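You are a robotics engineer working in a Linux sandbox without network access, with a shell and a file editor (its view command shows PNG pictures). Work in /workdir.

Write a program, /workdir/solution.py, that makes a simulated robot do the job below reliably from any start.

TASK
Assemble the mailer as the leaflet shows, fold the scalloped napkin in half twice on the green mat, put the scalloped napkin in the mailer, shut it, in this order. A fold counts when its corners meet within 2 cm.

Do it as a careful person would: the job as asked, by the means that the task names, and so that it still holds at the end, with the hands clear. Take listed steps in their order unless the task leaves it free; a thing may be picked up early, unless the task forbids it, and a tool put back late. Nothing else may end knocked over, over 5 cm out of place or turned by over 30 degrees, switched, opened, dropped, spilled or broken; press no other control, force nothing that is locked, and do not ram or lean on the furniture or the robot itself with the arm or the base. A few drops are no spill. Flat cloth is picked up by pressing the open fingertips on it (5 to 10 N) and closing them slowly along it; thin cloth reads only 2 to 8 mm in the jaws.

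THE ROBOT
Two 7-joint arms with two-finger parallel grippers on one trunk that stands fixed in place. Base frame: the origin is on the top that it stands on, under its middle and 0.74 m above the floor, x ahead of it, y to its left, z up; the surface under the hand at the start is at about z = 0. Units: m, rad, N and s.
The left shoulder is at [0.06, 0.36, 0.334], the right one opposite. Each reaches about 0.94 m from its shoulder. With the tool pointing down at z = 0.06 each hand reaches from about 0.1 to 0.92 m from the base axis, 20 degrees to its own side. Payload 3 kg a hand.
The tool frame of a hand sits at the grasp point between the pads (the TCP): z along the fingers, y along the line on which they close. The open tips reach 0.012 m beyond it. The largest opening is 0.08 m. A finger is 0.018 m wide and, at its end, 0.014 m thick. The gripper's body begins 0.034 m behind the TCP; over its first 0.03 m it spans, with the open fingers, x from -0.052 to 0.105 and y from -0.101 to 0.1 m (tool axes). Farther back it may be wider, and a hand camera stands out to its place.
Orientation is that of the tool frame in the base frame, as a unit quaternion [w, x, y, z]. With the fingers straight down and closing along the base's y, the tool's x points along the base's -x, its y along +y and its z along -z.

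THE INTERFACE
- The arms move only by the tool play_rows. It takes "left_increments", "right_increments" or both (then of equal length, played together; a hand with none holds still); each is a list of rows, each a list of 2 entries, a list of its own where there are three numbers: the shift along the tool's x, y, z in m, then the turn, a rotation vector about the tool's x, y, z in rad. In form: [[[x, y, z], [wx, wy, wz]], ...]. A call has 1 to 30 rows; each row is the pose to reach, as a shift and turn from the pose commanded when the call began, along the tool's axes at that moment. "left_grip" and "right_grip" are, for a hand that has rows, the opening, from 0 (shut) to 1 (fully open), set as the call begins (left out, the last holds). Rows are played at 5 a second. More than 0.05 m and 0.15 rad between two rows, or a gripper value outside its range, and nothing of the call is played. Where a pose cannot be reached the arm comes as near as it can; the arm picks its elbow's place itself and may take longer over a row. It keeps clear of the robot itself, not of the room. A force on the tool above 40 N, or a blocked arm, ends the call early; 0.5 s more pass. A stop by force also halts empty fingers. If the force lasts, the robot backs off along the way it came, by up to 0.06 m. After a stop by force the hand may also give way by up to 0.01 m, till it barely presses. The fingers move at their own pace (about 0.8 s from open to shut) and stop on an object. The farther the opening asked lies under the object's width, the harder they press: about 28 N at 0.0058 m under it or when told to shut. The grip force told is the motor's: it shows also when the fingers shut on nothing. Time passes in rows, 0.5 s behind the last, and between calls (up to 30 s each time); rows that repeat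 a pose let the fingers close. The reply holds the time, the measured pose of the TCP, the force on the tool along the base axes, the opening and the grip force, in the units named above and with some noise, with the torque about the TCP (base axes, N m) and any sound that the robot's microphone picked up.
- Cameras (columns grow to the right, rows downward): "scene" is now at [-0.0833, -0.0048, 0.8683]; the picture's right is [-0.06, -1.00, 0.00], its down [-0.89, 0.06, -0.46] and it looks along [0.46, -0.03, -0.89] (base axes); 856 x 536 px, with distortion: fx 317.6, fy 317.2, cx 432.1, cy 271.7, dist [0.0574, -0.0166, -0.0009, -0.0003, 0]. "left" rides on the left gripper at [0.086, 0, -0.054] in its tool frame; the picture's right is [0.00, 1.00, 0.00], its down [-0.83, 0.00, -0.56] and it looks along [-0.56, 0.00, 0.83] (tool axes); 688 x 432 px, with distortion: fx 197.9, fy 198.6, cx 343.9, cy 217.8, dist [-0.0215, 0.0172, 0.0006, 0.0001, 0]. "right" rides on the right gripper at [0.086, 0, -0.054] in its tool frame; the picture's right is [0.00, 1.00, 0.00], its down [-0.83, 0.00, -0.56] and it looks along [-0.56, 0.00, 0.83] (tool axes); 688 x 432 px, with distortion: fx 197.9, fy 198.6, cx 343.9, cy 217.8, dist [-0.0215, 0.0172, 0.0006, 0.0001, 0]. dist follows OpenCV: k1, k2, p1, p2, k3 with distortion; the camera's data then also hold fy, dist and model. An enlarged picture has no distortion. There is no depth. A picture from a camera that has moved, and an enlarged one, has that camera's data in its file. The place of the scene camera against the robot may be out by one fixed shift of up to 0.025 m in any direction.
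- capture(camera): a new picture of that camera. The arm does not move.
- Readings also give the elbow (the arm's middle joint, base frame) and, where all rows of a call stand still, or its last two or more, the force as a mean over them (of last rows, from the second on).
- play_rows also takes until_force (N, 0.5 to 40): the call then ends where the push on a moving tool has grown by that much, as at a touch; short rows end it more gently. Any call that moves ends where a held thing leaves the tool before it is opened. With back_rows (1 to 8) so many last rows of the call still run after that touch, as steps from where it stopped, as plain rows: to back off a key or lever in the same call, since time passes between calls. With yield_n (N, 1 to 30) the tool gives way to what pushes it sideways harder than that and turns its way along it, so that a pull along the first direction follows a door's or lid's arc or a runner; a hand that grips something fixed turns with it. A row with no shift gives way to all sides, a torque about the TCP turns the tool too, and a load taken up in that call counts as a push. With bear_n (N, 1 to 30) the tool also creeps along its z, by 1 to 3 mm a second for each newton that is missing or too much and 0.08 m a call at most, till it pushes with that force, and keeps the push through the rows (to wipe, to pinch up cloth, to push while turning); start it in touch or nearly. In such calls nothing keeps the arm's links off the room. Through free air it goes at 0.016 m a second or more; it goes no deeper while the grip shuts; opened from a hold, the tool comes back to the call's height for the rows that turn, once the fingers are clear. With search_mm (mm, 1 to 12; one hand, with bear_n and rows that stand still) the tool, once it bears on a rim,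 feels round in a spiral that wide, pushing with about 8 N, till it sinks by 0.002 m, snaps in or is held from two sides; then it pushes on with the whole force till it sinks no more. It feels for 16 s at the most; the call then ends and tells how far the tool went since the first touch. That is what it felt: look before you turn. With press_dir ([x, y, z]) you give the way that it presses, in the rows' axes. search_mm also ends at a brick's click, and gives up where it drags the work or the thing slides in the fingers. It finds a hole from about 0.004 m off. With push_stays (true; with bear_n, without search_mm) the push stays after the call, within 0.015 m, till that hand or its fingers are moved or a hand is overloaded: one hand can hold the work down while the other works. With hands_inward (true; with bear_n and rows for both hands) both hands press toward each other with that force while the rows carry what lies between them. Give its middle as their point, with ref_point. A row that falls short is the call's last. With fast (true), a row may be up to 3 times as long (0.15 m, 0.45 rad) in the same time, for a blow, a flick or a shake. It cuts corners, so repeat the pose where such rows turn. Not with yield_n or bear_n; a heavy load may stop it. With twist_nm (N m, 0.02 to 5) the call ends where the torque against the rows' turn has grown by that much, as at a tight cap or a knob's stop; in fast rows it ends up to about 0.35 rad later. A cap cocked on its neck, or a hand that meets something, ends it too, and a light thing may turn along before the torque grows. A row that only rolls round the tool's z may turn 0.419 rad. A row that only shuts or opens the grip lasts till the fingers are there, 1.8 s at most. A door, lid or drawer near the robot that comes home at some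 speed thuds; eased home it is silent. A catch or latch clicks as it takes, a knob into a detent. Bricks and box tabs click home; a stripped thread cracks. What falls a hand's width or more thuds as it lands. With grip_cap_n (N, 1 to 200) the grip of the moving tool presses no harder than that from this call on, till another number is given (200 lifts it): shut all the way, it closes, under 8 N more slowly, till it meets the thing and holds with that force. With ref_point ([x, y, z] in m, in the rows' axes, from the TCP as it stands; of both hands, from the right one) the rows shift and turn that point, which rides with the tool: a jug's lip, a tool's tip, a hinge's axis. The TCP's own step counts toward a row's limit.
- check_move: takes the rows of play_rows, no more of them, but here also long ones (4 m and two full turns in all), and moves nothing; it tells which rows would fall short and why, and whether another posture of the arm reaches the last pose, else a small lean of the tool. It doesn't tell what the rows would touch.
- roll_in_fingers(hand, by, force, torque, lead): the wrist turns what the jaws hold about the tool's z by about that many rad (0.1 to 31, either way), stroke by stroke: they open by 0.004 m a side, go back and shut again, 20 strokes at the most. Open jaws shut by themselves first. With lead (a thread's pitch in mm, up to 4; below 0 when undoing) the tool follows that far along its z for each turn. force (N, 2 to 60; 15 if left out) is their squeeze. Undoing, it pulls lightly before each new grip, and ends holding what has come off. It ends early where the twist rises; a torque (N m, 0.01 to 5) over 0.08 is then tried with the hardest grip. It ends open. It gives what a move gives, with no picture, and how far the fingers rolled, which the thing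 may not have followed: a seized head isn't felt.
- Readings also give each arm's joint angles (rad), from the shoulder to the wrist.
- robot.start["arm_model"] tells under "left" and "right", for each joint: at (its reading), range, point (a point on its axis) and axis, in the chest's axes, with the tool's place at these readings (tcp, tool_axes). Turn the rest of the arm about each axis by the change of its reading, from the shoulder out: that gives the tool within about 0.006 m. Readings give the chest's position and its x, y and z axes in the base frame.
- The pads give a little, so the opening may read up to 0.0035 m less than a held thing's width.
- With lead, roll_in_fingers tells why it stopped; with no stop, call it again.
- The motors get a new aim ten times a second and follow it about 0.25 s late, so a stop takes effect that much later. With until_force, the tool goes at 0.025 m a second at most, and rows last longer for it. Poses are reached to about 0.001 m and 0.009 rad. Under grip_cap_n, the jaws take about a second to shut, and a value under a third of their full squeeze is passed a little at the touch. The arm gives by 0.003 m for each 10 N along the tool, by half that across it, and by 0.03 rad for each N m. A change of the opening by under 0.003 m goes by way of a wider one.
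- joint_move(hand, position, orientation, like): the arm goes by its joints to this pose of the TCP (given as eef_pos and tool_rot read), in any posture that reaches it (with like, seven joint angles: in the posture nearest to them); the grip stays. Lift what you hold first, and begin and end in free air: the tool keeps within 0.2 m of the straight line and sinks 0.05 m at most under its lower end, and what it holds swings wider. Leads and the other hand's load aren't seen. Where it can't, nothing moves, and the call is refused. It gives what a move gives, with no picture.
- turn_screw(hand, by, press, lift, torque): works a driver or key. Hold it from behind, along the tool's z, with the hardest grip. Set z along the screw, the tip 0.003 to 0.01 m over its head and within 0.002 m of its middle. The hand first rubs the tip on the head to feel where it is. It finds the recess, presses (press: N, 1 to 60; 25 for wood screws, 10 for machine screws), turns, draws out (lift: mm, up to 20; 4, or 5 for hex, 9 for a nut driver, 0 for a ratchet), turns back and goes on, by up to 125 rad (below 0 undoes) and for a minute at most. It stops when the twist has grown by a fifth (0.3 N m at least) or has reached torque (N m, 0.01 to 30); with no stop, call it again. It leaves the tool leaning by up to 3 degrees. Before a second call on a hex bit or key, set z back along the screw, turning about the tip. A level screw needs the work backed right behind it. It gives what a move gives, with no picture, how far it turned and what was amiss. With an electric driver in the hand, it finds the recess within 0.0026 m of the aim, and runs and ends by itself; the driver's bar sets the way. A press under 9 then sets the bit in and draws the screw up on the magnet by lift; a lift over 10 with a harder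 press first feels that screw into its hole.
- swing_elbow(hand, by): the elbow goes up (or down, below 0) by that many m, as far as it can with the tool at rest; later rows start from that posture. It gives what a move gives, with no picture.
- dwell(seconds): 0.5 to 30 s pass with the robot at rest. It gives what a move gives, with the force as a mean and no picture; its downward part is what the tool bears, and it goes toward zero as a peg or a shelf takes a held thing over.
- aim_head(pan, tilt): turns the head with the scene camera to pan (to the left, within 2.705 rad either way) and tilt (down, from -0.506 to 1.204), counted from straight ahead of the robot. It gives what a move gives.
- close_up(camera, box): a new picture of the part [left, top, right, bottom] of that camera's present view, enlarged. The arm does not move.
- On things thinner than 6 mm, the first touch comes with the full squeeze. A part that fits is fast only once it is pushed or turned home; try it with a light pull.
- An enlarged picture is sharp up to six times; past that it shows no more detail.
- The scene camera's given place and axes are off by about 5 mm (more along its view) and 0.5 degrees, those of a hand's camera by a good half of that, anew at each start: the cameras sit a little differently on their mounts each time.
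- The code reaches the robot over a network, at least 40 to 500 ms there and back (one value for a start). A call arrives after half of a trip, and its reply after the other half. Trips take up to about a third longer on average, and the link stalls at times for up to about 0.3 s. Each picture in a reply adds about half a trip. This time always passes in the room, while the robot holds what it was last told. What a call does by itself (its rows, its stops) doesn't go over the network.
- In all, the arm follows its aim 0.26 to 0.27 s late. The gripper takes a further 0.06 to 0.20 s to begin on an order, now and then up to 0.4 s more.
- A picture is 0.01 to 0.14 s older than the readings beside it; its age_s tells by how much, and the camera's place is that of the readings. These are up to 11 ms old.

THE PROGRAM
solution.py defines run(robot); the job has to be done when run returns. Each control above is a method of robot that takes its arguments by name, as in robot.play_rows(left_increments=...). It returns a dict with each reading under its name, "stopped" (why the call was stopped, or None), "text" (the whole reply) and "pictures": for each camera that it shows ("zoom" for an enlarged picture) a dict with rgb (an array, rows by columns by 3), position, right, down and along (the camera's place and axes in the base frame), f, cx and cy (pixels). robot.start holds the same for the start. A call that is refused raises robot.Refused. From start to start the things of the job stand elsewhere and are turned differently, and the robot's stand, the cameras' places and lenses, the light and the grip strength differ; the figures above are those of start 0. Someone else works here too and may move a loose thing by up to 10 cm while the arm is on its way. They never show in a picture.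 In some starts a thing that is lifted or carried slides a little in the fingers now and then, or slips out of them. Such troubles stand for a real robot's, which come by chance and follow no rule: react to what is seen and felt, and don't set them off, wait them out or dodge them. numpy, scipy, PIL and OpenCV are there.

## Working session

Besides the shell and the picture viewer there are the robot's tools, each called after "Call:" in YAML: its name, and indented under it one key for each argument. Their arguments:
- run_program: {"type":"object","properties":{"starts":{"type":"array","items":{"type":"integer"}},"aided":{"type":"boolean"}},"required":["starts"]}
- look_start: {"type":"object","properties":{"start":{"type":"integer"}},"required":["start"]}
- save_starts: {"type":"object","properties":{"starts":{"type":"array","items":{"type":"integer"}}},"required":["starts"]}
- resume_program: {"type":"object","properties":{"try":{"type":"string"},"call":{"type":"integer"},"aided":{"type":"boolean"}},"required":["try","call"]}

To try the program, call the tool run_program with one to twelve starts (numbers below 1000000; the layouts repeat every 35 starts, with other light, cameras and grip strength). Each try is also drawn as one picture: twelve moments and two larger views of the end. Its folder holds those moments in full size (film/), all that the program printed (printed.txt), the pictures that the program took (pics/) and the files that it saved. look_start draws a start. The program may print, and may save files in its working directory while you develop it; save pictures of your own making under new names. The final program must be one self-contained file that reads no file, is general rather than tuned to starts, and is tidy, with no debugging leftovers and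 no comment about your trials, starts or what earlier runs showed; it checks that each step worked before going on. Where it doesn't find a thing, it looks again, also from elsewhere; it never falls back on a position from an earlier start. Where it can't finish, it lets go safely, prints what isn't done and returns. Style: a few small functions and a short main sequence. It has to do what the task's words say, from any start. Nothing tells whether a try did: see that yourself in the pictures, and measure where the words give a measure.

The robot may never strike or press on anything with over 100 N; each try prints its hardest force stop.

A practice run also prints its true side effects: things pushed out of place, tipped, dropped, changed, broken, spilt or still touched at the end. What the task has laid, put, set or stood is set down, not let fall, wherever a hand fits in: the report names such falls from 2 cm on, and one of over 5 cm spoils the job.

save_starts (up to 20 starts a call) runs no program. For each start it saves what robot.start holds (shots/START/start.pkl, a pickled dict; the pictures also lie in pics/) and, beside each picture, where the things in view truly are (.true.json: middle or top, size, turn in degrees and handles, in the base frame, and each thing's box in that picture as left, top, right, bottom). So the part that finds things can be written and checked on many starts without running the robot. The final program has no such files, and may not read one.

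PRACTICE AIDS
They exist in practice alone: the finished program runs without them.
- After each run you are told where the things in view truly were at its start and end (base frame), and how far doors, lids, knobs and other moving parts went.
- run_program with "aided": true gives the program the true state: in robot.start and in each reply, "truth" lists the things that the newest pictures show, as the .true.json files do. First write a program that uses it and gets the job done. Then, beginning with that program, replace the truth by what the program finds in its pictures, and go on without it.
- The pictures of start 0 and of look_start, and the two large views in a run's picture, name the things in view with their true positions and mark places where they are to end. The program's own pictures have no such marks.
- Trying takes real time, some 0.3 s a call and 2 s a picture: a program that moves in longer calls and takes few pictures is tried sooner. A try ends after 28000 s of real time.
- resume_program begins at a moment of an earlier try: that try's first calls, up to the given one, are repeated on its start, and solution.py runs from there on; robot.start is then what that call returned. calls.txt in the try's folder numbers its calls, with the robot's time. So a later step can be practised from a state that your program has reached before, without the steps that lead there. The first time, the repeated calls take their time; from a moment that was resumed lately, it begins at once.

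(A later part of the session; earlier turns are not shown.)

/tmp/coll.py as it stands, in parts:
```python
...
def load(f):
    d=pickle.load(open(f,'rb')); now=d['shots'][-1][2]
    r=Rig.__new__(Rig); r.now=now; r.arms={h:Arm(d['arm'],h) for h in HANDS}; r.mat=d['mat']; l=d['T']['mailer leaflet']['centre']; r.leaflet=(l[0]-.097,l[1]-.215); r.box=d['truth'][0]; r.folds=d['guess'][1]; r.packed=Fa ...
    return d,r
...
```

View /tmp/a.png

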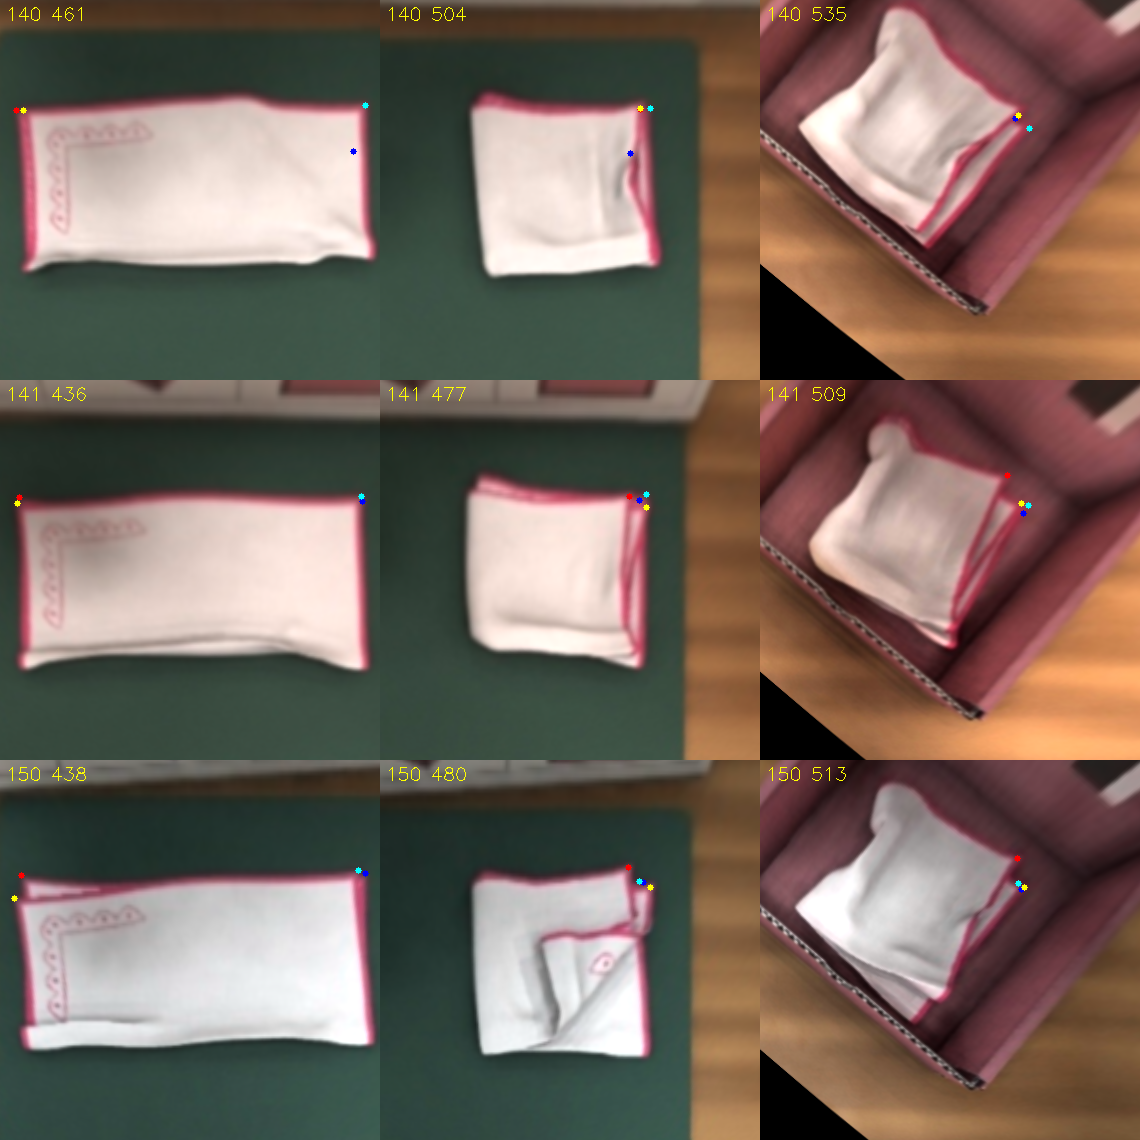

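```bash
cd /workdir; ls -t dev/*.py | head -8 | tr '\n' ' '; echo; cat $(ls -t dev/n[0-9]*.py | head -1); python - <<'E'
import pickle,glob
last=None
for f in sorted(glob.glob('/workdir/runs/073_start155/look*.pkl')+glob.glob('/workdir/runs/073_start155/nap*.pkl'),key=lambda f:max(t['n'] for t in pickle.load(open(f,'rb'))['T'].values())):
    t=pickle.load(open(f,'rb'))['T']['mailer leaflet']
    if t['centre']!=last: print(f[-11:],t['n'],t['centre']); last=t['centre']
E
awk '/^#4[3-5][0-9] /' runs/073_start155/log.txt | grep -v "jog\|gather\|touch" | cut -c1-100 | head; grep -c . /dev/null; for s in 140 141 142 145 147 148 149 150 152 162 166; do python - <<E
import pickle,glob
f=sorted(glob.glob('/workdir/runs/073_start$s/look*.pkl')); a,b=[pickle.load(open(x,'rb'))['T']['mailer leaflet']['centre'] for x in (f[3],f[-1])]
if a!=b: print($s,a,b)
E
done; awk '/^#26[4-9] |^#29[7-9] |^#30[0-3] /' runs/073_start147/log.txt | cut -c1-170
```

```text
dev/c4.py dev/aid.py dev/ve2.py dev/c2.py dev/c3.py dev/mock.py dev/n17.py dev/nv.py 
def rel(r,tag,pic=None):
    if MOCK: return
    if pic: r.snap(pic)
    t=r.T['scalloped napkin']
    if t['n']<r.n: r.snap(); t=r.T['scalloped napkin']
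    C=1000*np.array(t['own_corners']); f=lambda v:str(np.round(v).astype(int).tolist()).replace(' ','')
    if tag=='0': r.C0=C[1:3].mean(0)*(1,1,0)
    print(tag+f(C-r.C0)+'%.0f'%np.linalg.norm(C[:,None]-C,axis=2).max(),end='\n' if tag in'0RE' else ' ')
def fold_over(rig, hand, napkin):
    edge = napkin.edge(1, INSET); rel(rig,'0')
    span = gap(edge, napkin.edge(-1, INSET))[0]
    reach = scoop(rig, hand, edge, 2, 0.046, (0.00205, 0.005)); rel(rig,'G',hand)
    end = span - reach + 0.001
    def at(along, z, lean=0, inset=INSET):
        return edge @ tool((INSET - inset + 0.004 * (along - reach) / (end - reach), -along, z + THICK * sin(lean)), 180, lean, 270)
    path=((0, .009, 0), (.06, .025, 0), (.25, .048, 6), (.5, .056, 16), (.75, .044, 26), (.92, .02, 30), (1, .002, 30))
    if rig.v%2: path=((0, .009, 0), (.03, .028, 0), (.16, .055, 4), (.5, .07, 14), (.8, .053, 24), (.95, .025, 30), (1, .002, 30))
    rig.go(hand, *[at(reach + t * (end - reach), CLOTH * (1 + t) + z, lean) for t, z, lean in path], speed=0.08, rest=1); rel(rig,'L',hand)
    rig.go(hand, at(end + 0.008, 0.012, 20), at(end + 0.016, 0.012, 5), grip=0.04, rest=3, speed=0.03, rate=0.4)
    rig.go(hand, shift(z=0.035) @ rig.aim[hand], speed=0.06); rel(rig,'R',hand)
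    if rig.v//2==0:
        stroke = [at(span - short, z, 0, 0.012) for short, z in ((.055, .035), (.055, .0095), (.03, .0085), (.004, .008), (.004, .0045), (.004, .03))]
        rig.go(hand, stroke[0], grip=0); rig.go(hand, *stroke[1:-1], speed=0.04, rest=4); rig.go(hand, stroke[-1], speed=0.05)
    else:
        for inset in ((.015,),(.05,.015))[rig.v//2-1]:
            def pin(w,z): return edge @ tool((INSET-inset,-(span-.05),z),180,2.5,90,(0,-w/2,0))
            rig.go(hand,pin(0,.035),grip=0); rig.go(hand,pin(0,.009),speed=.05); rig.go(hand,pin(0,.004),speed=.02,rest=1)
            for w in np.arange(.012,.061,.012): rig.go(hand,pin(w,.004),grip=w,rest=1)
            rig.go(hand,pin(.06,.035),speed=.05)
    rel(rig,'E',hand)
def transfer(r,kind):
    n=look_at_napkin(r,'right'); print('T%d'%kind,end=' '); rel(r,'0')
    length=pick_napkin(r,n); way=vec(0,-1,0)
    spot=shift(*r.mat+(.02,.03))@tool((0,0,.016),180,nod=8)
    r.go('right',shift(*length*way+.165*UP)@spot@spin(UP,-40),speed=.2,rest=1); r.go('right',shift(*length*way+.165*UP)@spot,speed=.2,rest=1)
    if kind==0:
        r.go('right',shift(*length*way+(length+.015)*UP)@spot,speed=.06,rest=2); lay(r,{'right':spot},way,length,.022,.02)
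    else:
        wide=length+.032
        r.go('right',shift(*wide*way+(length+.035)*UP)@spot,speed=.08,rest=2)
        r.go('right',*[shift(*wide*a*way+((length+.032)*b+.003)*UP)@spot for a,b in((.8,.88),(.5,.62),(.2,.28),(.06,.05),(0,0))],speed=.06,rest=1)
        r.go('right',shift(*.003*UP-.01*way)@r.aim['right'],grip=.02,rest=3); r.go('right',shift(z=.05)@r.aim['right'],speed=.06)
    rel(r,'R','right')
KEY={133:0,114:1,70:2,181:3,87:4,216:5,137:0,179:1,204:2,84:3,118:4,273:5}
@guarded
def run(r):
    r.setup(); yaw=r.T['mailer']['yaw']%360; r.v=KEY[min(KEY,key=lambda k:abs(k-yaw))]; print('v',r.v)
    fold_napkin(r); rest(r,['left'])
    for i in range(2): transfer(r,(r.v+i)%2)
    r.call('aim_head',pan=0,tilt=-.5); r.snap()
look001.pkl 7 [0.641, 0.109, 0.133]
look022.pkl 216 [0.632, 0.11, 0.133]
#440 801s both:1  
#441 804s both:1  
#442 809s both:1  R[0,1,1] w1.7 
#443 811s both:1  L[0,0,0] w13.9 R[0,0,0] w13.9 
#444 814s both:1  
#445 816s stand_clear:11  
#446 821s stand_clear:11  
#447 822s stand_clear:11  
#448 824s look_at_napkin:3  
#449 827s look_at_napkin:3  
0
145 [0.64, 0.131, 0.133] [0.626, 0.133, 0.133]
#264 481s close_side:32  M=(465,-373,3,288,1) lt=93 L[0,-3,26] w27.5 R[2,-3,-3] w3.0 gap10
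#265 483s close_side:33  M=(466,-373,3,289,1) lf=114 lb=115 lo=92 li=-2 L[-3,9,35] w0.0 R[2,-5,-3] w2.6 gap10
#266 485s close_side:36  M=(465,-373,3,289,1) lf=109 lb=108 lo=86 lt=95 li=5 L[2,-2,24] w27.7 R[5,-4,-1] w2.7 gap11
#267 486s close_side:32  M=(466,-373,2,289,0) rb=88 lf=103 lb=103 lo=91 lt=87 L[-1,2,8] w26.7 R[1,-4,-2] w2.8 gap8 | stopped in row 4 (left hand): the force on the tool p
#268 488s close_side:32  M=(466,-373,3,289,1) F=85 lf=91 lb=97 lo=88 lt=89 li=7 L[0,0,3] w26.7 gap4 | stopped in row 5 (left hand): the force on the tool passed its limit
#269 490s back_off:3  M=(467,-375,2,289,0) lo=90 lt=83 L[1,0,2] w40.1 R[0,0,0] w39.5 gap5
#297 538s close_side:27  M=(479,-398,2,294,0) lb=101 lo=74 lt=80 L[-1,-1,3] w50.5 R[1,1,-1] w2.7 
#298 541s close_side:28  M=(478,-399,2,293,0) F=88 lf=105 lb=119 lo=91 lt=92 li=8 L[-3,4,18] w34.9 R[2,-1,-2] w3.0 gap-5
#299 542s close_side:32  lf=100 lb=102 lo=86 lt=94 li=14 L[1,-7,16] w36.5 R[3,2,-1] w3.0 gap1
#300 543s close_side:33  M=(478,-398,2,294,0) F=86 lf=91 lb=92 lo=90 lt=91 li=36 L[0,0,3] w17.4 R[0,-2,-1] w2.7 gap-0 | stopped in row 1 (left hand): the force on the too
#301 545s close_side:33  M=(478,-397,2,294,0) lb=90 lt=98 li=49 L[1,-1,9] w16.3 gap3
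#302 547s close_side:33  li=60 L[-2,3,9] w12.9 gap4
#303 549s close_side:36  lf=89 lo=87 lt=89 li=42 L[0,0,3] w27.0 gap7
```

```bash
cd /workdir; wc -c src/*.py; cat src/napkin.py
```

```text
18745 src/box.py
 3495 src/card.py
 9254 src/core.py
 8939 src/main.py
 7332 src/napkin.py
23434 src/plan.py
24651 src/see.py
95850 total


# ---------------------------------------------------------------- handling the napkin

CLOTH = 0.004         # height of its top on the mat
LAYER = 0.0004        # and what each further layer adds
INSET = 0.05          # how far from its far edge the halved napkin is taken
QUARTER = 0.122       # its side when it lies in four


def drop_elbow(rig, hand):
    """Near the shoulder the forearm stands steep, and then the fingers chatter on the table."""
    if np.hypot(*(rig.aim[hand][:2, 3] - rig.arms[hand].points[0, :2])) < 0.48 and rig.now[hand + '_elbow'][2] > 0.54:
        rig.call('swing_elbow', hand=hand, by=-0.12)


def touch(rig, hand, spot, newtons):
    """Come down on `spot` in small steps till the hand pushes with about that force; returns its aim then."""
    rig.go(hand, shift(z=0.003) @ spot, speed=0.05, rest=2)
    rig.settle(hand)
    free, low = rig.force(hand)[2], shift(z=0.0005) @ spot
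    for _ in range(7):
        if not rig.jog(hand, low, 3):
            return shift(z=-0.001) @ spot
        push = rig.force(hand)[2] - free
        if push > 0.8 * newtons:
            break
        low = shift(z=-np.clip(0.0003 * (newtons - push), 0.0005, 0.0012)) @ low
    return low


def gather(rig, hand, spot, opening, newtons, slide=0):
    """Press the open fingers on the cloth and close them along it; returns how thick it is in the jaws.

    With `slide` the hand moves along its y as they close, so that one finger stays where it is.
    """
    rig.go(hand, shift(z=0.008) @ spot, grip=opening, speed=0.05)
    low, along = touch(rig, hand, spot, newtons), slide * opening / 2 * spot[:3, 1]
    for part in np.linspace(0, 1, int(opening / 0.006) + 1)[1:]:
        left = (1 - part) * opening
        rig.jog(hand, shift(*part * along + 0.0008 * (left < 0.012) * UP) @ low, 2, max(0.001, left))
    rig.go(hand, *[shift(*along + z * UP) @ spot for z in (0.002, 0.005)], speed=0.03, rest=2, grip=0)
    return rig.width(hand)


def pinch(rig, hand, spot, opening):
    drop_elbow(rig, hand)
    for attempt in range(8):
        if 0.0005 < gather(rig, hand, spot, opening + 0.004 * (attempt // 2), 4) < 0.012:
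            return
    raise Failed('the napkin could not be pinched')


def scoop(rig, hand, napkin, edge, layers, reach, enough):
    """Hold the cloth down about `reach` inside its left edge, and push all layers up against that finger with
    the other one. Returns how far inside the edge it was held down."""
    for tilt in (1.1, 1.6, 2.1):
        opening = reach + 0.005
        spot = edge @ tool((0, -reach, CLOTH + (layers - 1) * LAYER), 180, tilt, 90, (0, -opening / 2, 0))
        travel(rig, hand, shift(z=0.02) @ spot, opening)
        drop_elbow(rig, hand)
        napkin.confirm(take_view(rig, hand))
        if enough[0] < gather(rig, hand, spot, opening, 6, -1) < enough[1]:
            return reach
        rig.go(hand, edge @ tool((0, 0.014 - reach, 0.008), 180), grip=0.036, rest=3)
        rig.go(hand, shift(z=0.03) @ rig.aim[hand])
        reach += 0.003
    raise Failed('the fingers did not get all layers of the napkin')


def smooth(rig, hand, spot):
    """Hold the cloth down with the finger on the tool's +y side and stroke it flat with the other one."""
    rig.go(hand, shift(z=0.035) @ spot, grip=0, rest=2)
    low = touch(rig, hand, spot, 4)
    for opening in np.linspace(0.01, 0.08, 8):
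        rig.jog(hand, low @ shift(y=-opening / 2), 2, opening)
    rig.go(hand, shift(z=0.04) @ rig.aim[hand], speed=0.05)


def fold_by_ridge(rig, first, napkin, opening=0.024, length=0.105):
    """Lift the open napkin by its middle line, so that the halves hang together, and lay it down."""
    def both(middle, path, **options):
        rig.move({hand: [middle @ shift(x, 0, z) @ grip for x, z in path] for hand, grip in grips.items()}, **options)
    grips = {hand: tool((0, 0.085 * side, CLOTH), 90 * side, nod=15, point=(HALF, 0, 0))
             for hand, side in (('right', -1), ('left', 1))}
    for hand in (first, other(first)):
        travel(rig, hand, shift(z=0.02) @ napkin.middle @ grips[hand], opening)
    napkin.confirm(take_view(rig, first))
    for hand, grip in grips.items():
        pinch(rig, hand, napkin.middle @ grip, opening)
    both(napkin.middle, [(0, 0.03), (0.3 * length, 0.8 * length)], speed=0.1)
    goal = flat(*rig.mat + (0, 0.012), 0)
    both(goal, [(length + 0.01, length + 0.03)], speed=0.1, rest=4)
    both(goal, [((length + 0.01) * (1 - sin(t)), (length - 0.003) * cos(t) + 0.003) for t in range(0, 91, 15)],
         speed=0.06, rest=1)
    both(goal, [(-0.007, 0.006)], grip=dict.fromkeys(HANDS, 0.014), rest=3)
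    both(goal, [(-0.019, 0.006), (-0.026, 0.012), (-0.026, 0.055)], speed=0.04)     # tips the ridge over, outward


def fold_over(rig, hand, napkin):
    """Take the left end of the halved napkin over to the right one, and stroke its corners flat."""
    edge = napkin.edge(1, INSET)
    span = gap(edge, napkin.edge(-1, INSET))[0]
    reach = scoop(rig, hand, napkin, edge, 2, 0.046, (0.00205, 0.005))
    end, aside = span - reach - 0.002, 0.004 + np.clip(0.4 * napkin.lag, -0.005, 0.005)

    def at(along, z, lean):
        return edge @ tool((aside * (along - reach) / (end - reach), -along, z + THICK * sin(lean)), 180, lean, 270)
    rig.go(hand, *[at(reach + t * (end - reach), CLOTH * (1 + t) + z, lean) for t, z, lean in (
        (0, .009, 0), (.03, .028, 0), (.16, .055, 4), (.5, .07, 14), (.8, .053, 24), (.95, .025, 30), (1, .002, 30))],
        speed=0.08, rest=1)
    rig.go(hand, at(end + 0.008, 0.012, 20), at(end + 0.016, 0.012, 5), grip=0.04, rest=3, speed=0.03, rate=0.4)
    rig.go(hand, shift(z=0.035) @ rig.aim[hand], speed=0.06)
    smooth(rig, hand, edge @ tool((INSET - 0.016, 0.045 - span, CLOTH + 3 * LAYER), 180, 1.2, 90))


def pick_napkin(rig, napkin):
    """Lift the folded napkin by all its layers; returns the length that hangs from the fingers."""
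    edge = napkin.edge(1, 0.06)
    reach = scoop(rig, 'right', napkin, edge, 4, 0.044, (0.0023, 0.014))
    length = QUARTER - reach
    rig.go('right', *[edge @ tool((0, -reach - on * length, z), 180)
                      for on, z in ((0, 0.022), (0.3, 0.85 * length), (1, length + 0.07))], speed=0.1, rest=2)
    return length


def lay_on_mat(rig):
    """Put the hanging napkin back."""
    travel(rig, 'right', tool((*rig.mat + (0, -0.05), 0.15), 180))
    rig.go('right', tool((*rig.mat + (0, -0.05), 0.08), 180), tool((*rig.mat + (0, 0.02), 0.012), 180), speed=0.06)


def lay_in_box(rig, length=0.078):
    """Draw the hanging napkin in over the side wall, so that its corners trail and do not curl under."""
    def at(x, z):
        return rig.box @ tool((x, -0.008, z), 270, nod=4)
    end = 0.054 - length
    travel(rig, 'right', at(0.14, length + 0.09))
    look(rig, elsewhere=False)
    travel(rig, 'right', at(0.14, length + 0.06))
    if rig.width('right') < 0.001:
        raise Failed('the napkin has slipped out of the fingers')
    rig.go('right', at(0.14, length + 0.025), at(0.075, length + 0.018), at(0.045, 0.07), at(0.02, 0.04),
           at(end + 0.018, 0.023), at(end, 0.018), speed=0.06, rest=1)
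    rig.go('right', at(end - 0.01, 0.02), grip=0.02, rest=3)
    rig.go('right', at(end - 0.01, 0.07), speed=0.06)
    rig.go('right', rig.box @ tool((0, -0.03, 0.13), 270, nod=4))
```

```bash
cd /workdir; cat src/main.py; cat src/core.py
```

```text
# ---------------------------------------------------------------- the job

ATTEMPTS = 3


def approach(rig, step):
    """Bring the first hand of `step` over its place and look; tells whether the mailer is still where it was."""
    trial = Rehearsal(rig)
    step(trial)
    if trial.holder and trial.holder == rig.holder:
        return True
    if rig.holder:
        let_go(rig)
    hand, balls = swept(rig, step)
    stand_clear(rig, other(hand), balls)
    before, first = rig.box, trial.moments[0][1]
    travel(rig, hand, before @ shift(z=max(0., 0.14 - first[2, 3])) @ first)
    look(rig)
    return np.dot(gap(before, rig.box), (1, 0.15)) < 0.025


def move_box(rig, grip, path):
    def sliding(rig):
        take_front_wall(rig, *grip)
        slide_box(rig, [rig.box @ place for place in relative])
    relative = [np.linalg.inv(rig.box) @ place for place in path]
    if approach(rig, sliding):
        stand_clear(rig, other(grip[0]), np.concatenate([swept(rig, sliding)[1]] + [
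            as_balls(card_points(place, rig.folds, 0.06)) for place in path[2::3]]))
        take_front_wall(rig, *grip)
        slide_box(rig, path)
        look(rig)


def make_room(rig, ways, yaws):
    """Slide the mailer to where one of the `ways` of doing a step has room, and return that way."""
    for _ in range(4):
        way, grip, path = best_place(rig, ways, yaws)
        if not grip or rig.folds['lid'] >= 45:
            break
        move_box(rig, grip, path)
    return way


def place_blank(rig, ways, yaws):
    """The same for the flat blank, which takes both hands."""
    for _ in range(7):
        rig.spare = [0]  # dev
        grip, path = best_carry(rig, ways[0], yaws)
        log('== blank', np.round(np.float64(rig.spare)).tolist(), [(*np.round(p[:2, 3] - (0, rig.mat[1]), 2).tolist(), round(heading(p[:, 0]) % 360)) for p in [rig.box] + path[-1:]], grip and [np.round(g[:2, 3], 2).tolist() for g in grip.values()])  # dev
        if not path:
            break
        try:
            if approach(rig, lambda rig: carry_blank(rig, grip, [])):
                carry_blank(rig, grip, path)
        except Failed as trouble:
            print('moving the blank: %s' % trouble)
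            back_off(rig)
        look(rig)
    return ways[0]


def achieve(rig, what, done, step, yaws, *variants):
    """Do `step` until `done` is seen to hold."""
    ways = [lambda rig, variant=variant: step(rig, *variant) for variant in variants]
    tries = 0
    while not done(rig.folds):
        tries += 1
        if tries > ATTEMPTS:
            raise Failed(what)
        try:
            place = make_room if rig.folds['front'] > 30 else place_blank
            way = place(rig, ways, range(yaws[0], yaws[1] + 1, 10))
            if approach(rig, way):
                way(rig)
            else:
                tries -= 0.7
        except Failed as trouble:
            print('%s: %s' % (what, trouble))
            back_off(rig)
        look(rig)


def back_off(rig):
    """Open the hands where they are and lift them."""
    end_hold(rig)
    rig.move({hand: [shift(z=0.003) @ rig.aim[hand]] for hand in HANDS}, grip=dict.fromkeys(HANDS, 0.04), rest=4)
    rig.move({hand: [shift(z=max(0., 0.14 - rig.aim[hand][2, 3])) @ rig.aim[hand]] for hand in HANDS}, speed=0.08)


def assemble(rig):
    achieve(rig, 'raise the front wall', lambda f: f['front'] > 35, raise_front_wall, (180, 220), ())
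    achieve(rig, 'raise the back wall', lambda f: f['back'] > 16, raise_back_wall, (180, 240), ())
    achieve(rig, 'stand the back wall up', lambda f: f['back'] > 66, crease_back_wall, (150, 230),
            *[('right', side, lean) for side in (1, -1) for lean in (1, 18)])
    for hand, side, yaws in (('right', 1, (220, 290)), ('left', -1, (270, 320))):
        achieve(rig, 'fold the ears in', lambda f: min(f['front ear', side], f['back ear', side]) >= SQUARE,
                fold_ears, yaws, (hand, side))
    for hand, side in (('left', -1), ('right', 1)):
        achieve(rig, 'close the side walls', lambda f: side in rig.clicked and f['outer', side] > 75,
                close_side, (240, 310), (hand, side))
    for side, yaws in ((1, (270, 310)), (-1, (120, 170))):
        achieve(rig, 'fold the wings', lambda f: f['wing', side] > 30, fold_wing, yaws,
                ('right', side, 45), ('right', side, 38))
    achieve(rig, 'fold the tuck', lambda f: f['tuck'] > 45, fold_tuck, (120, 300),
            *[('right', side, 15, 180) for side in (1, -1)])


def shut_lid(rig, pitch, lean):
    if rig.folds['lid'] < 45:
        lower_lid(rig, pitch, lean)
        look(rig)
    if rig.folds['lid'] >= 45:
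        tuck_in(rig)


def rest(rig, hands=HANDS):
    """Hands away from the mat and the mailer."""
    for hand in hands:
        across = (-0.5, -0.3, -0.1, 0.1) if hand == 'left' else (-0.1, 0.1)
        over_mat = [(*rig.mat + (x, y), z, 0.12) for x in (-0.1, 0, 0.1) for y in across for z in (0, 0.2)]
        stand_clear(rig, hand, np.concatenate([as_balls(card_points(rig.box, rig.folds)), over_mat]))


def survey(rig):
    """Find the mat and the blank, and learn the cameras' errors by looking at the blank from several sides."""
    pan, tilt = rig.now['head pan, tilt']
    for turn in (0.25, -0.25, None):
        first = View(rig, 'scene', rig.overview)
        middle, cover = densest(first, first.card > 0.5, 0.3)
        if see_table(rig, first) and cover > 0.15:
            break
        if turn is None:
            raise Failed('the mat and the mailer are not to be seen')
        rig.call('aim_head', pan=pan + turn, tilt=tilt)
        rig.overview = rig.call('capture', camera='scene')['pictures']['scene']
    rig.box = search_place([first], flat(*middle, 0), rig.folds, 0.15, 180)
    rig.go('left', shift(-0.04, 0, 0.05) @ rig.aim['left'])
    for hand, sides in (('right', ((260, 240, 280), (110, 130, 90))), ('left', ((200, 180, 220), (50, 70, 30)))):
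        target = apply(rig.box, (0, 0.03, 0))
        stand_clear(rig, other(hand), np.array([(*target[:2], z, 0.2) for z in (0.1, 0.3, 0.5)]))
        for facings in sides:
            go_to_view(rig, hand, target, facings)
            if not rig.skew.any():
                align_scene(rig, first, take_view(rig, hand))
            look(rig, elsewhere=False)
            see_table(rig, first)


def fold_napkin(rig):
    """Fold the napkin till it is seen to lie in four."""
    hand, side = HANDS[int(rig.mat[1] < 0.2)], None
    for _ in range(8):
        rest(rig, [other(hand)])
        napkin = look_at_napkin(rig, hand)
        side = side or napkin.size.mean()
        folds = np.round(np.log2(side / napkin.size))
        if napkin.spread[:2 - int(folds[1] > 0)].max() > 0.03 or (abs(napkin.size - side / 2 ** folds) > 0.04).any():
            raise Failed('the corners of the napkin do not meet')
        if folds[1]:
            return
        try:
            (fold_over if folds[0] else fold_by_ridge)(rig, hand, napkin)
        except Failed as trouble:
            print('folding the napkin: %s' % trouble)
            back_off(rig)
    raise Failed('the napkin would not be folded')


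def pack(rig):
    """Take the folded napkin into the mailer."""
    rest(rig, ['left'])
    for _ in range(5):
        napkin = look_at_napkin(rig, 'right')
        if napkin.spread.max() > 0.035:
            break
        try:
            lay_in_box(rig, pick_napkin(rig, napkin))
        except Failed as trouble:
            print('packing the napkin: %s' % trouble)
            if 0.001 < rig.width('right') < 0.015:
                lay_on_mat(rig)
            back_off(rig)
            continue
        rig.packed = napkin_inside(rig)
        if rig.packed:
            return look(rig)
    raise Failed('the napkin could not be put in the mailer')


def clear_mat(rig):
    """Slide the mailer away from the mat, to where the napkin can be laid in it."""
    rig.keep_off = 0.11
    make_room(rig, [lay_in_box], range(230, 301, 10))
    rig.keep_off = 0.
    let_go(rig)


def shut(rig):
    achieve(rig, 'shut the lid', lambda f: f['lid'] > 84, shut_lid, (260, 290), (62, 45), (68, 45), (66, 52))
    rest(rig)
    look(rig, ['lid', 'tuck'], elsewhere=False)
    if rig.folds['lid'] < 84 or rig.folds['tuck'] < 65:
        raise Failed('the lid is not tucked in')


def run(robot):
    rig = Rig(robot)
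    steps = ((survey, 'finding the things'), (assemble, 'assembling the mailer'), (clear_mat, 'clearing the mat'),
             (fold_napkin, 'folding the napkin'), (pack, 'putting it in the mailer'), (shut, 'shutting the mailer'))
    for done, (step, _) in enumerate(steps):
        try:
            step(rig)
        except Failed as trouble:
            print('Gave up (%s). Not done: %s.' % (trouble, ', '.join(what for _, what in steps[done:])))
            with suppress(Failed):
                back_off(rig)
            return
    print('The folded napkin is in the mailer, and the mailer is shut.')
import re
from contextlib import suppress

import cv2
import numpy as np
from scipy.linalg import block_diag
from scipy.ndimage import grey_erosion
from scipy.spatial.transform import Rotation

HANDS = ('left', 'right')
UP, ACROSS = np.array([0., 0., 1.]), np.array([1., 0., 0.])
TIP = 0.0124          # finger ends beyond the TCP
HALF = 0.0085         # half the width of a finger
THICK = 0.0133        # thickness of a finger end
CARD = 0.003
GIVE = np.array([0.00015, 0.00015, 0.0003])     # how far an arm yields to a newton


class Failed(Exception):
    """A step that could not be completed."""


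# ---------------------------------------------------------------- geometry

def vec(*values):
    return np.array(values, float)


def sin(degrees):
    return np.sin(np.radians(degrees))


def cos(degrees):
    return np.cos(np.radians(degrees))


def wrap(degrees):
    return (degrees + 180) % 360 - 180


def heading(v):
    return np.degrees(np.arctan2(v[1], v[0]))


def shift(x=0., y=0., z=0.):
    pose = np.eye(4)
    pose[:3, 3] = x, y, z
    return pose


def spin(axis, degrees, about=(0, 0, 0)):
    pose = np.eye(4)
    pose[:3, :3] = Rotation.from_rotvec(np.radians(degrees) * vec(*axis)).as_matrix()
    pose[:3, 3] = about - pose[:3, :3] @ about
    return pose


def flat(x, y, yaw):
    return shift(x, y) @ spin(UP, yaw)


def apply(pose, points):
    return np.asarray(points, float) @ pose[:3, :3].T + pose[:3, 3]


def tool(at, facing, lean=0., toward=0., point=(0, 0, 0), nod=0.):
    """Pose of a hand that has `point` (tool axes, from between the finger ends) at `at`.

    `facing` is the direction of its camera side; the wrist leans by `nod` that way and by `lean` to `toward`.
    """
    turn = spin((-sin(toward), cos(toward), 0), lean) @ spin(UP, facing) @ spin((0, 1, 0), nod)
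    return shift(*at) @ turn @ np.diag([1., -1, -1, 1]) @ shift(-point[0], -point[1], -point[2] - TIP)


def mirror(pose, side):
    """The same hand pose for the other side of the y axis, when `side` is -1."""
    return np.diag([side, 1, 1, 1.]) @ pose @ np.diag([1, side, 1, 1.])


def between(a, b, t):
    pose = np.eye(4)
    turn = Rotation.from_matrix(a[:3, :3].T @ b[:3, :3]).as_rotvec()
    pose[:3, :3] = a[:3, :3] @ Rotation.from_rotvec(turn * t).as_matrix()
    pose[:3, 3] = a[:3, 3] + t * (b[:3, 3] - a[:3, 3])
    return pose


def gap(a, b):
    turn = Rotation.from_matrix(a[:3, :3].T @ b[:3, :3]).magnitude()
    return np.linalg.norm(a[:3, 3] - b[:3, 3]), turn


# ---------------------------------------------------------------- moving the arms

class Rig:
    """The robot, with the pose that each hand was last told to take."""

    def __init__(self, robot):
        self.robot = robot
        self.now = robot.start
        self.aim = {hand: self.pose(hand) for hand in HANDS}
        self.arms = {hand: Arm(robot.start, hand) for hand in HANDS}
        self.overview, self.skew, self.sure = robot.start['pictures']['scene'], np.zeros((3, 6)), camera_doubt()
        self.box, self.folds, self.seen = None, dict.fromkeys(PANELS, 0.), dict.fromkeys(PANELS, 0.)
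        self.holder, self.clicks, self.clicked, self.packed, self.keep_off = None, 0, set(), False, 0.

    def call(self, control, **arguments):
        try:
            reply = getattr(self.robot, control)(**arguments)
        except self.robot.Refused as refusal:
            raise Failed('%s was refused: %s' % (control, refusal))
        if 'left_eef_pos' in reply:
            self.now = reply
        self.clicks += any(line.startswith('heard') and 'click' in line for line in reply['text'].splitlines())
        return reply

    def pose(self, hand):
        w, x, y, z = self.now[hand + '_tool_rot']
        pose = shift(*self.now[hand + '_eef_pos'])
        pose[:3, :3] = Rotation.from_quat([x, y, z, w]).as_matrix()
        return pose

    def force(self, hand):
        return vec(*self.now[hand + '_ft_force'])

    def width(self, hand):
        return self.now[hand + '_gripper_width']

    def rows(self, paths, speed=0.24, rate=0.74):
        """The lists of poses in `paths`, filled in to five a second."""
        paths = {hand: [self.aim[hand]] + list(path) for hand, path in paths.items()}
        rows = {hand: [] for hand in paths}
        for i in range(max(map(len, paths.values())) - 1):
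            legs = {hand: (path[min(i, len(path) - 1)], path[min(i + 1, len(path) - 1)])
                    for hand, path in paths.items()}
            seconds = max(max(far / speed, turn / rate) for far, turn in (gap(*leg) for leg in legs.values()))
            count = max(1, int(np.ceil(5 * seconds - 0.01)))
            for hand, leg in legs.items():
                rows[hand] += [between(*leg, k / count) for k in range(1, count + 1)]
        return rows

    def send(self, rows, grip, options):
        """One call of up to 30 rows; returns how many were played, or None if it was stopped."""
        arguments = dict(options)
        for hand, poses in rows.items():
            steps = [np.linalg.inv(self.aim[hand]) @ pose for pose in poses[:30]]
            arguments[hand + '_increments'] = [
                [step[:3, 3].tolist(), Rotation.from_matrix(step[:3, :3]).as_rotvec().tolist()] for step in steps]
            if hand in grip:
                arguments[hand + '_grip'] = float(np.clip(grip[hand] / 0.08, 0, 1))
        reply = self.call('play_rows', **arguments)
        if reply['stopped']:
            self.aim = {hand: self.pose(hand) for hand in HANDS}
            return None
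        short = dict(re.findall(r'(left|right) hand out of reach\D*(\d+)', reply['text']))
        played = min([len(steps), *map(int, short.values())])
        for hand, poses in rows.items():
            self.aim[hand] = self.pose(hand) if 'bear_n' in options else poses[played - 1]
            if hand in short:
                self.settle(hand)
        return played

    def move(self, paths, speed=0.2, rate=0.7, rest=0, grip=None, folding=(), **options):
        """Lead the hands through their lists of poses together, going on after a short row or a passing jolt.

        `grip` maps hands to openings, `folding` creases to the angles that the move leaves them at.
        """
        self.folds.update(folding)
        rows = {hand: poses + poses[-1:] * rest for hand, poses in self.rows(paths, speed, rate).items()}
        jolted = False
        for _ in range(max(map(len, rows.values())) // 30 + 6):
            count, before = max(map(len, rows.values())), dict(self.aim)
            if not count:
                break
            played = self.send(rows, grip or {}, options)
            if played is None:
                if jolted:
                    raise Failed('a move was stopped: %s' % self.now['stopped'])
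                played, jolted = int(np.argmin([sum(np.dot(gap(self.aim[hand], rows[hand][i]), (1, 0.1))
                                                    for hand in rows) for i in range(min(count, 30))])), True
                back = {hand: [rows[hand][played] if hand in rows else before[hand]] for hand in HANDS}
                if self.send(self.rows(back, 0.03, 0.3), {}, {}) is None:
                    raise Failed('a move was stopped: %s' % self.now['stopped'])
            else:
                grip = None
            rows = self.rows({hand: poses[played:] for hand, poses in rows.items()})

    def jog(self, hand, pose, rows, grip=None):
        """A small step in contact; tells whether it ran to its end."""
        return self.send(self.rows({hand: [pose] * rows}), {} if grip is None else {hand: grip}, {}) is not None

    def settle(self, hand):
        """Take the aim of a hand at rest from its readings, which clears what has crept in."""
        self.aim[hand] = shift(*-GIVE * self.force(hand)) @ self.pose(hand)

    def swing_to(self, hand, goal):
        """Go by the joints to the posture `goal`, or lead the hand along that way if the robot sees none."""
        poses = self.arms[hand].forward(np.linspace(self.now[hand + '_joint angles'], goal, 8)[1:])[0]
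        turn = np.roll(Rotation.from_matrix(poses[-1, :3, :3]).as_quat(), 1)
        try:
            reply = self.call('joint_move', hand=hand, position=poses[-1, :3, 3].tolist(), orientation=turn.tolist(),
                              like=goal.tolist())
        except Failed:
            return self.go(hand, *poses, speed=0.15, rate=0.6)
        self.aim[hand] = self.pose(hand)
        if reply['stopped']:
            raise Failed('a move was stopped: %s' % reply['stopped'])

    def go(self, hand, *poses, grip=None, **options):
        self.move({hand: poses}, grip=None if grip is None else {hand: grip}, **options)

    def set_grip(self, hand, opening, rest=4):
        self.go(hand, self.aim[hand], grip=opening, rest=rest)

    def grasp(self, hand, what):
        self.set_grip(hand, 0)
        if not 0.001 < self.width(hand) < 0.008:
            raise Failed('the %s hand did not get hold of %s' % (hand, what))

    def press(self, hand, touching, newtons):
        """From just above, come down to the pose `touching` and keep a push there."""
        self.go(hand, shift(z=0.004) @ touching, speed=0.08)
        self.go(hand, shift(z=-0.0005 * newtons) @ touching, speed=0.01, rest=1)
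```

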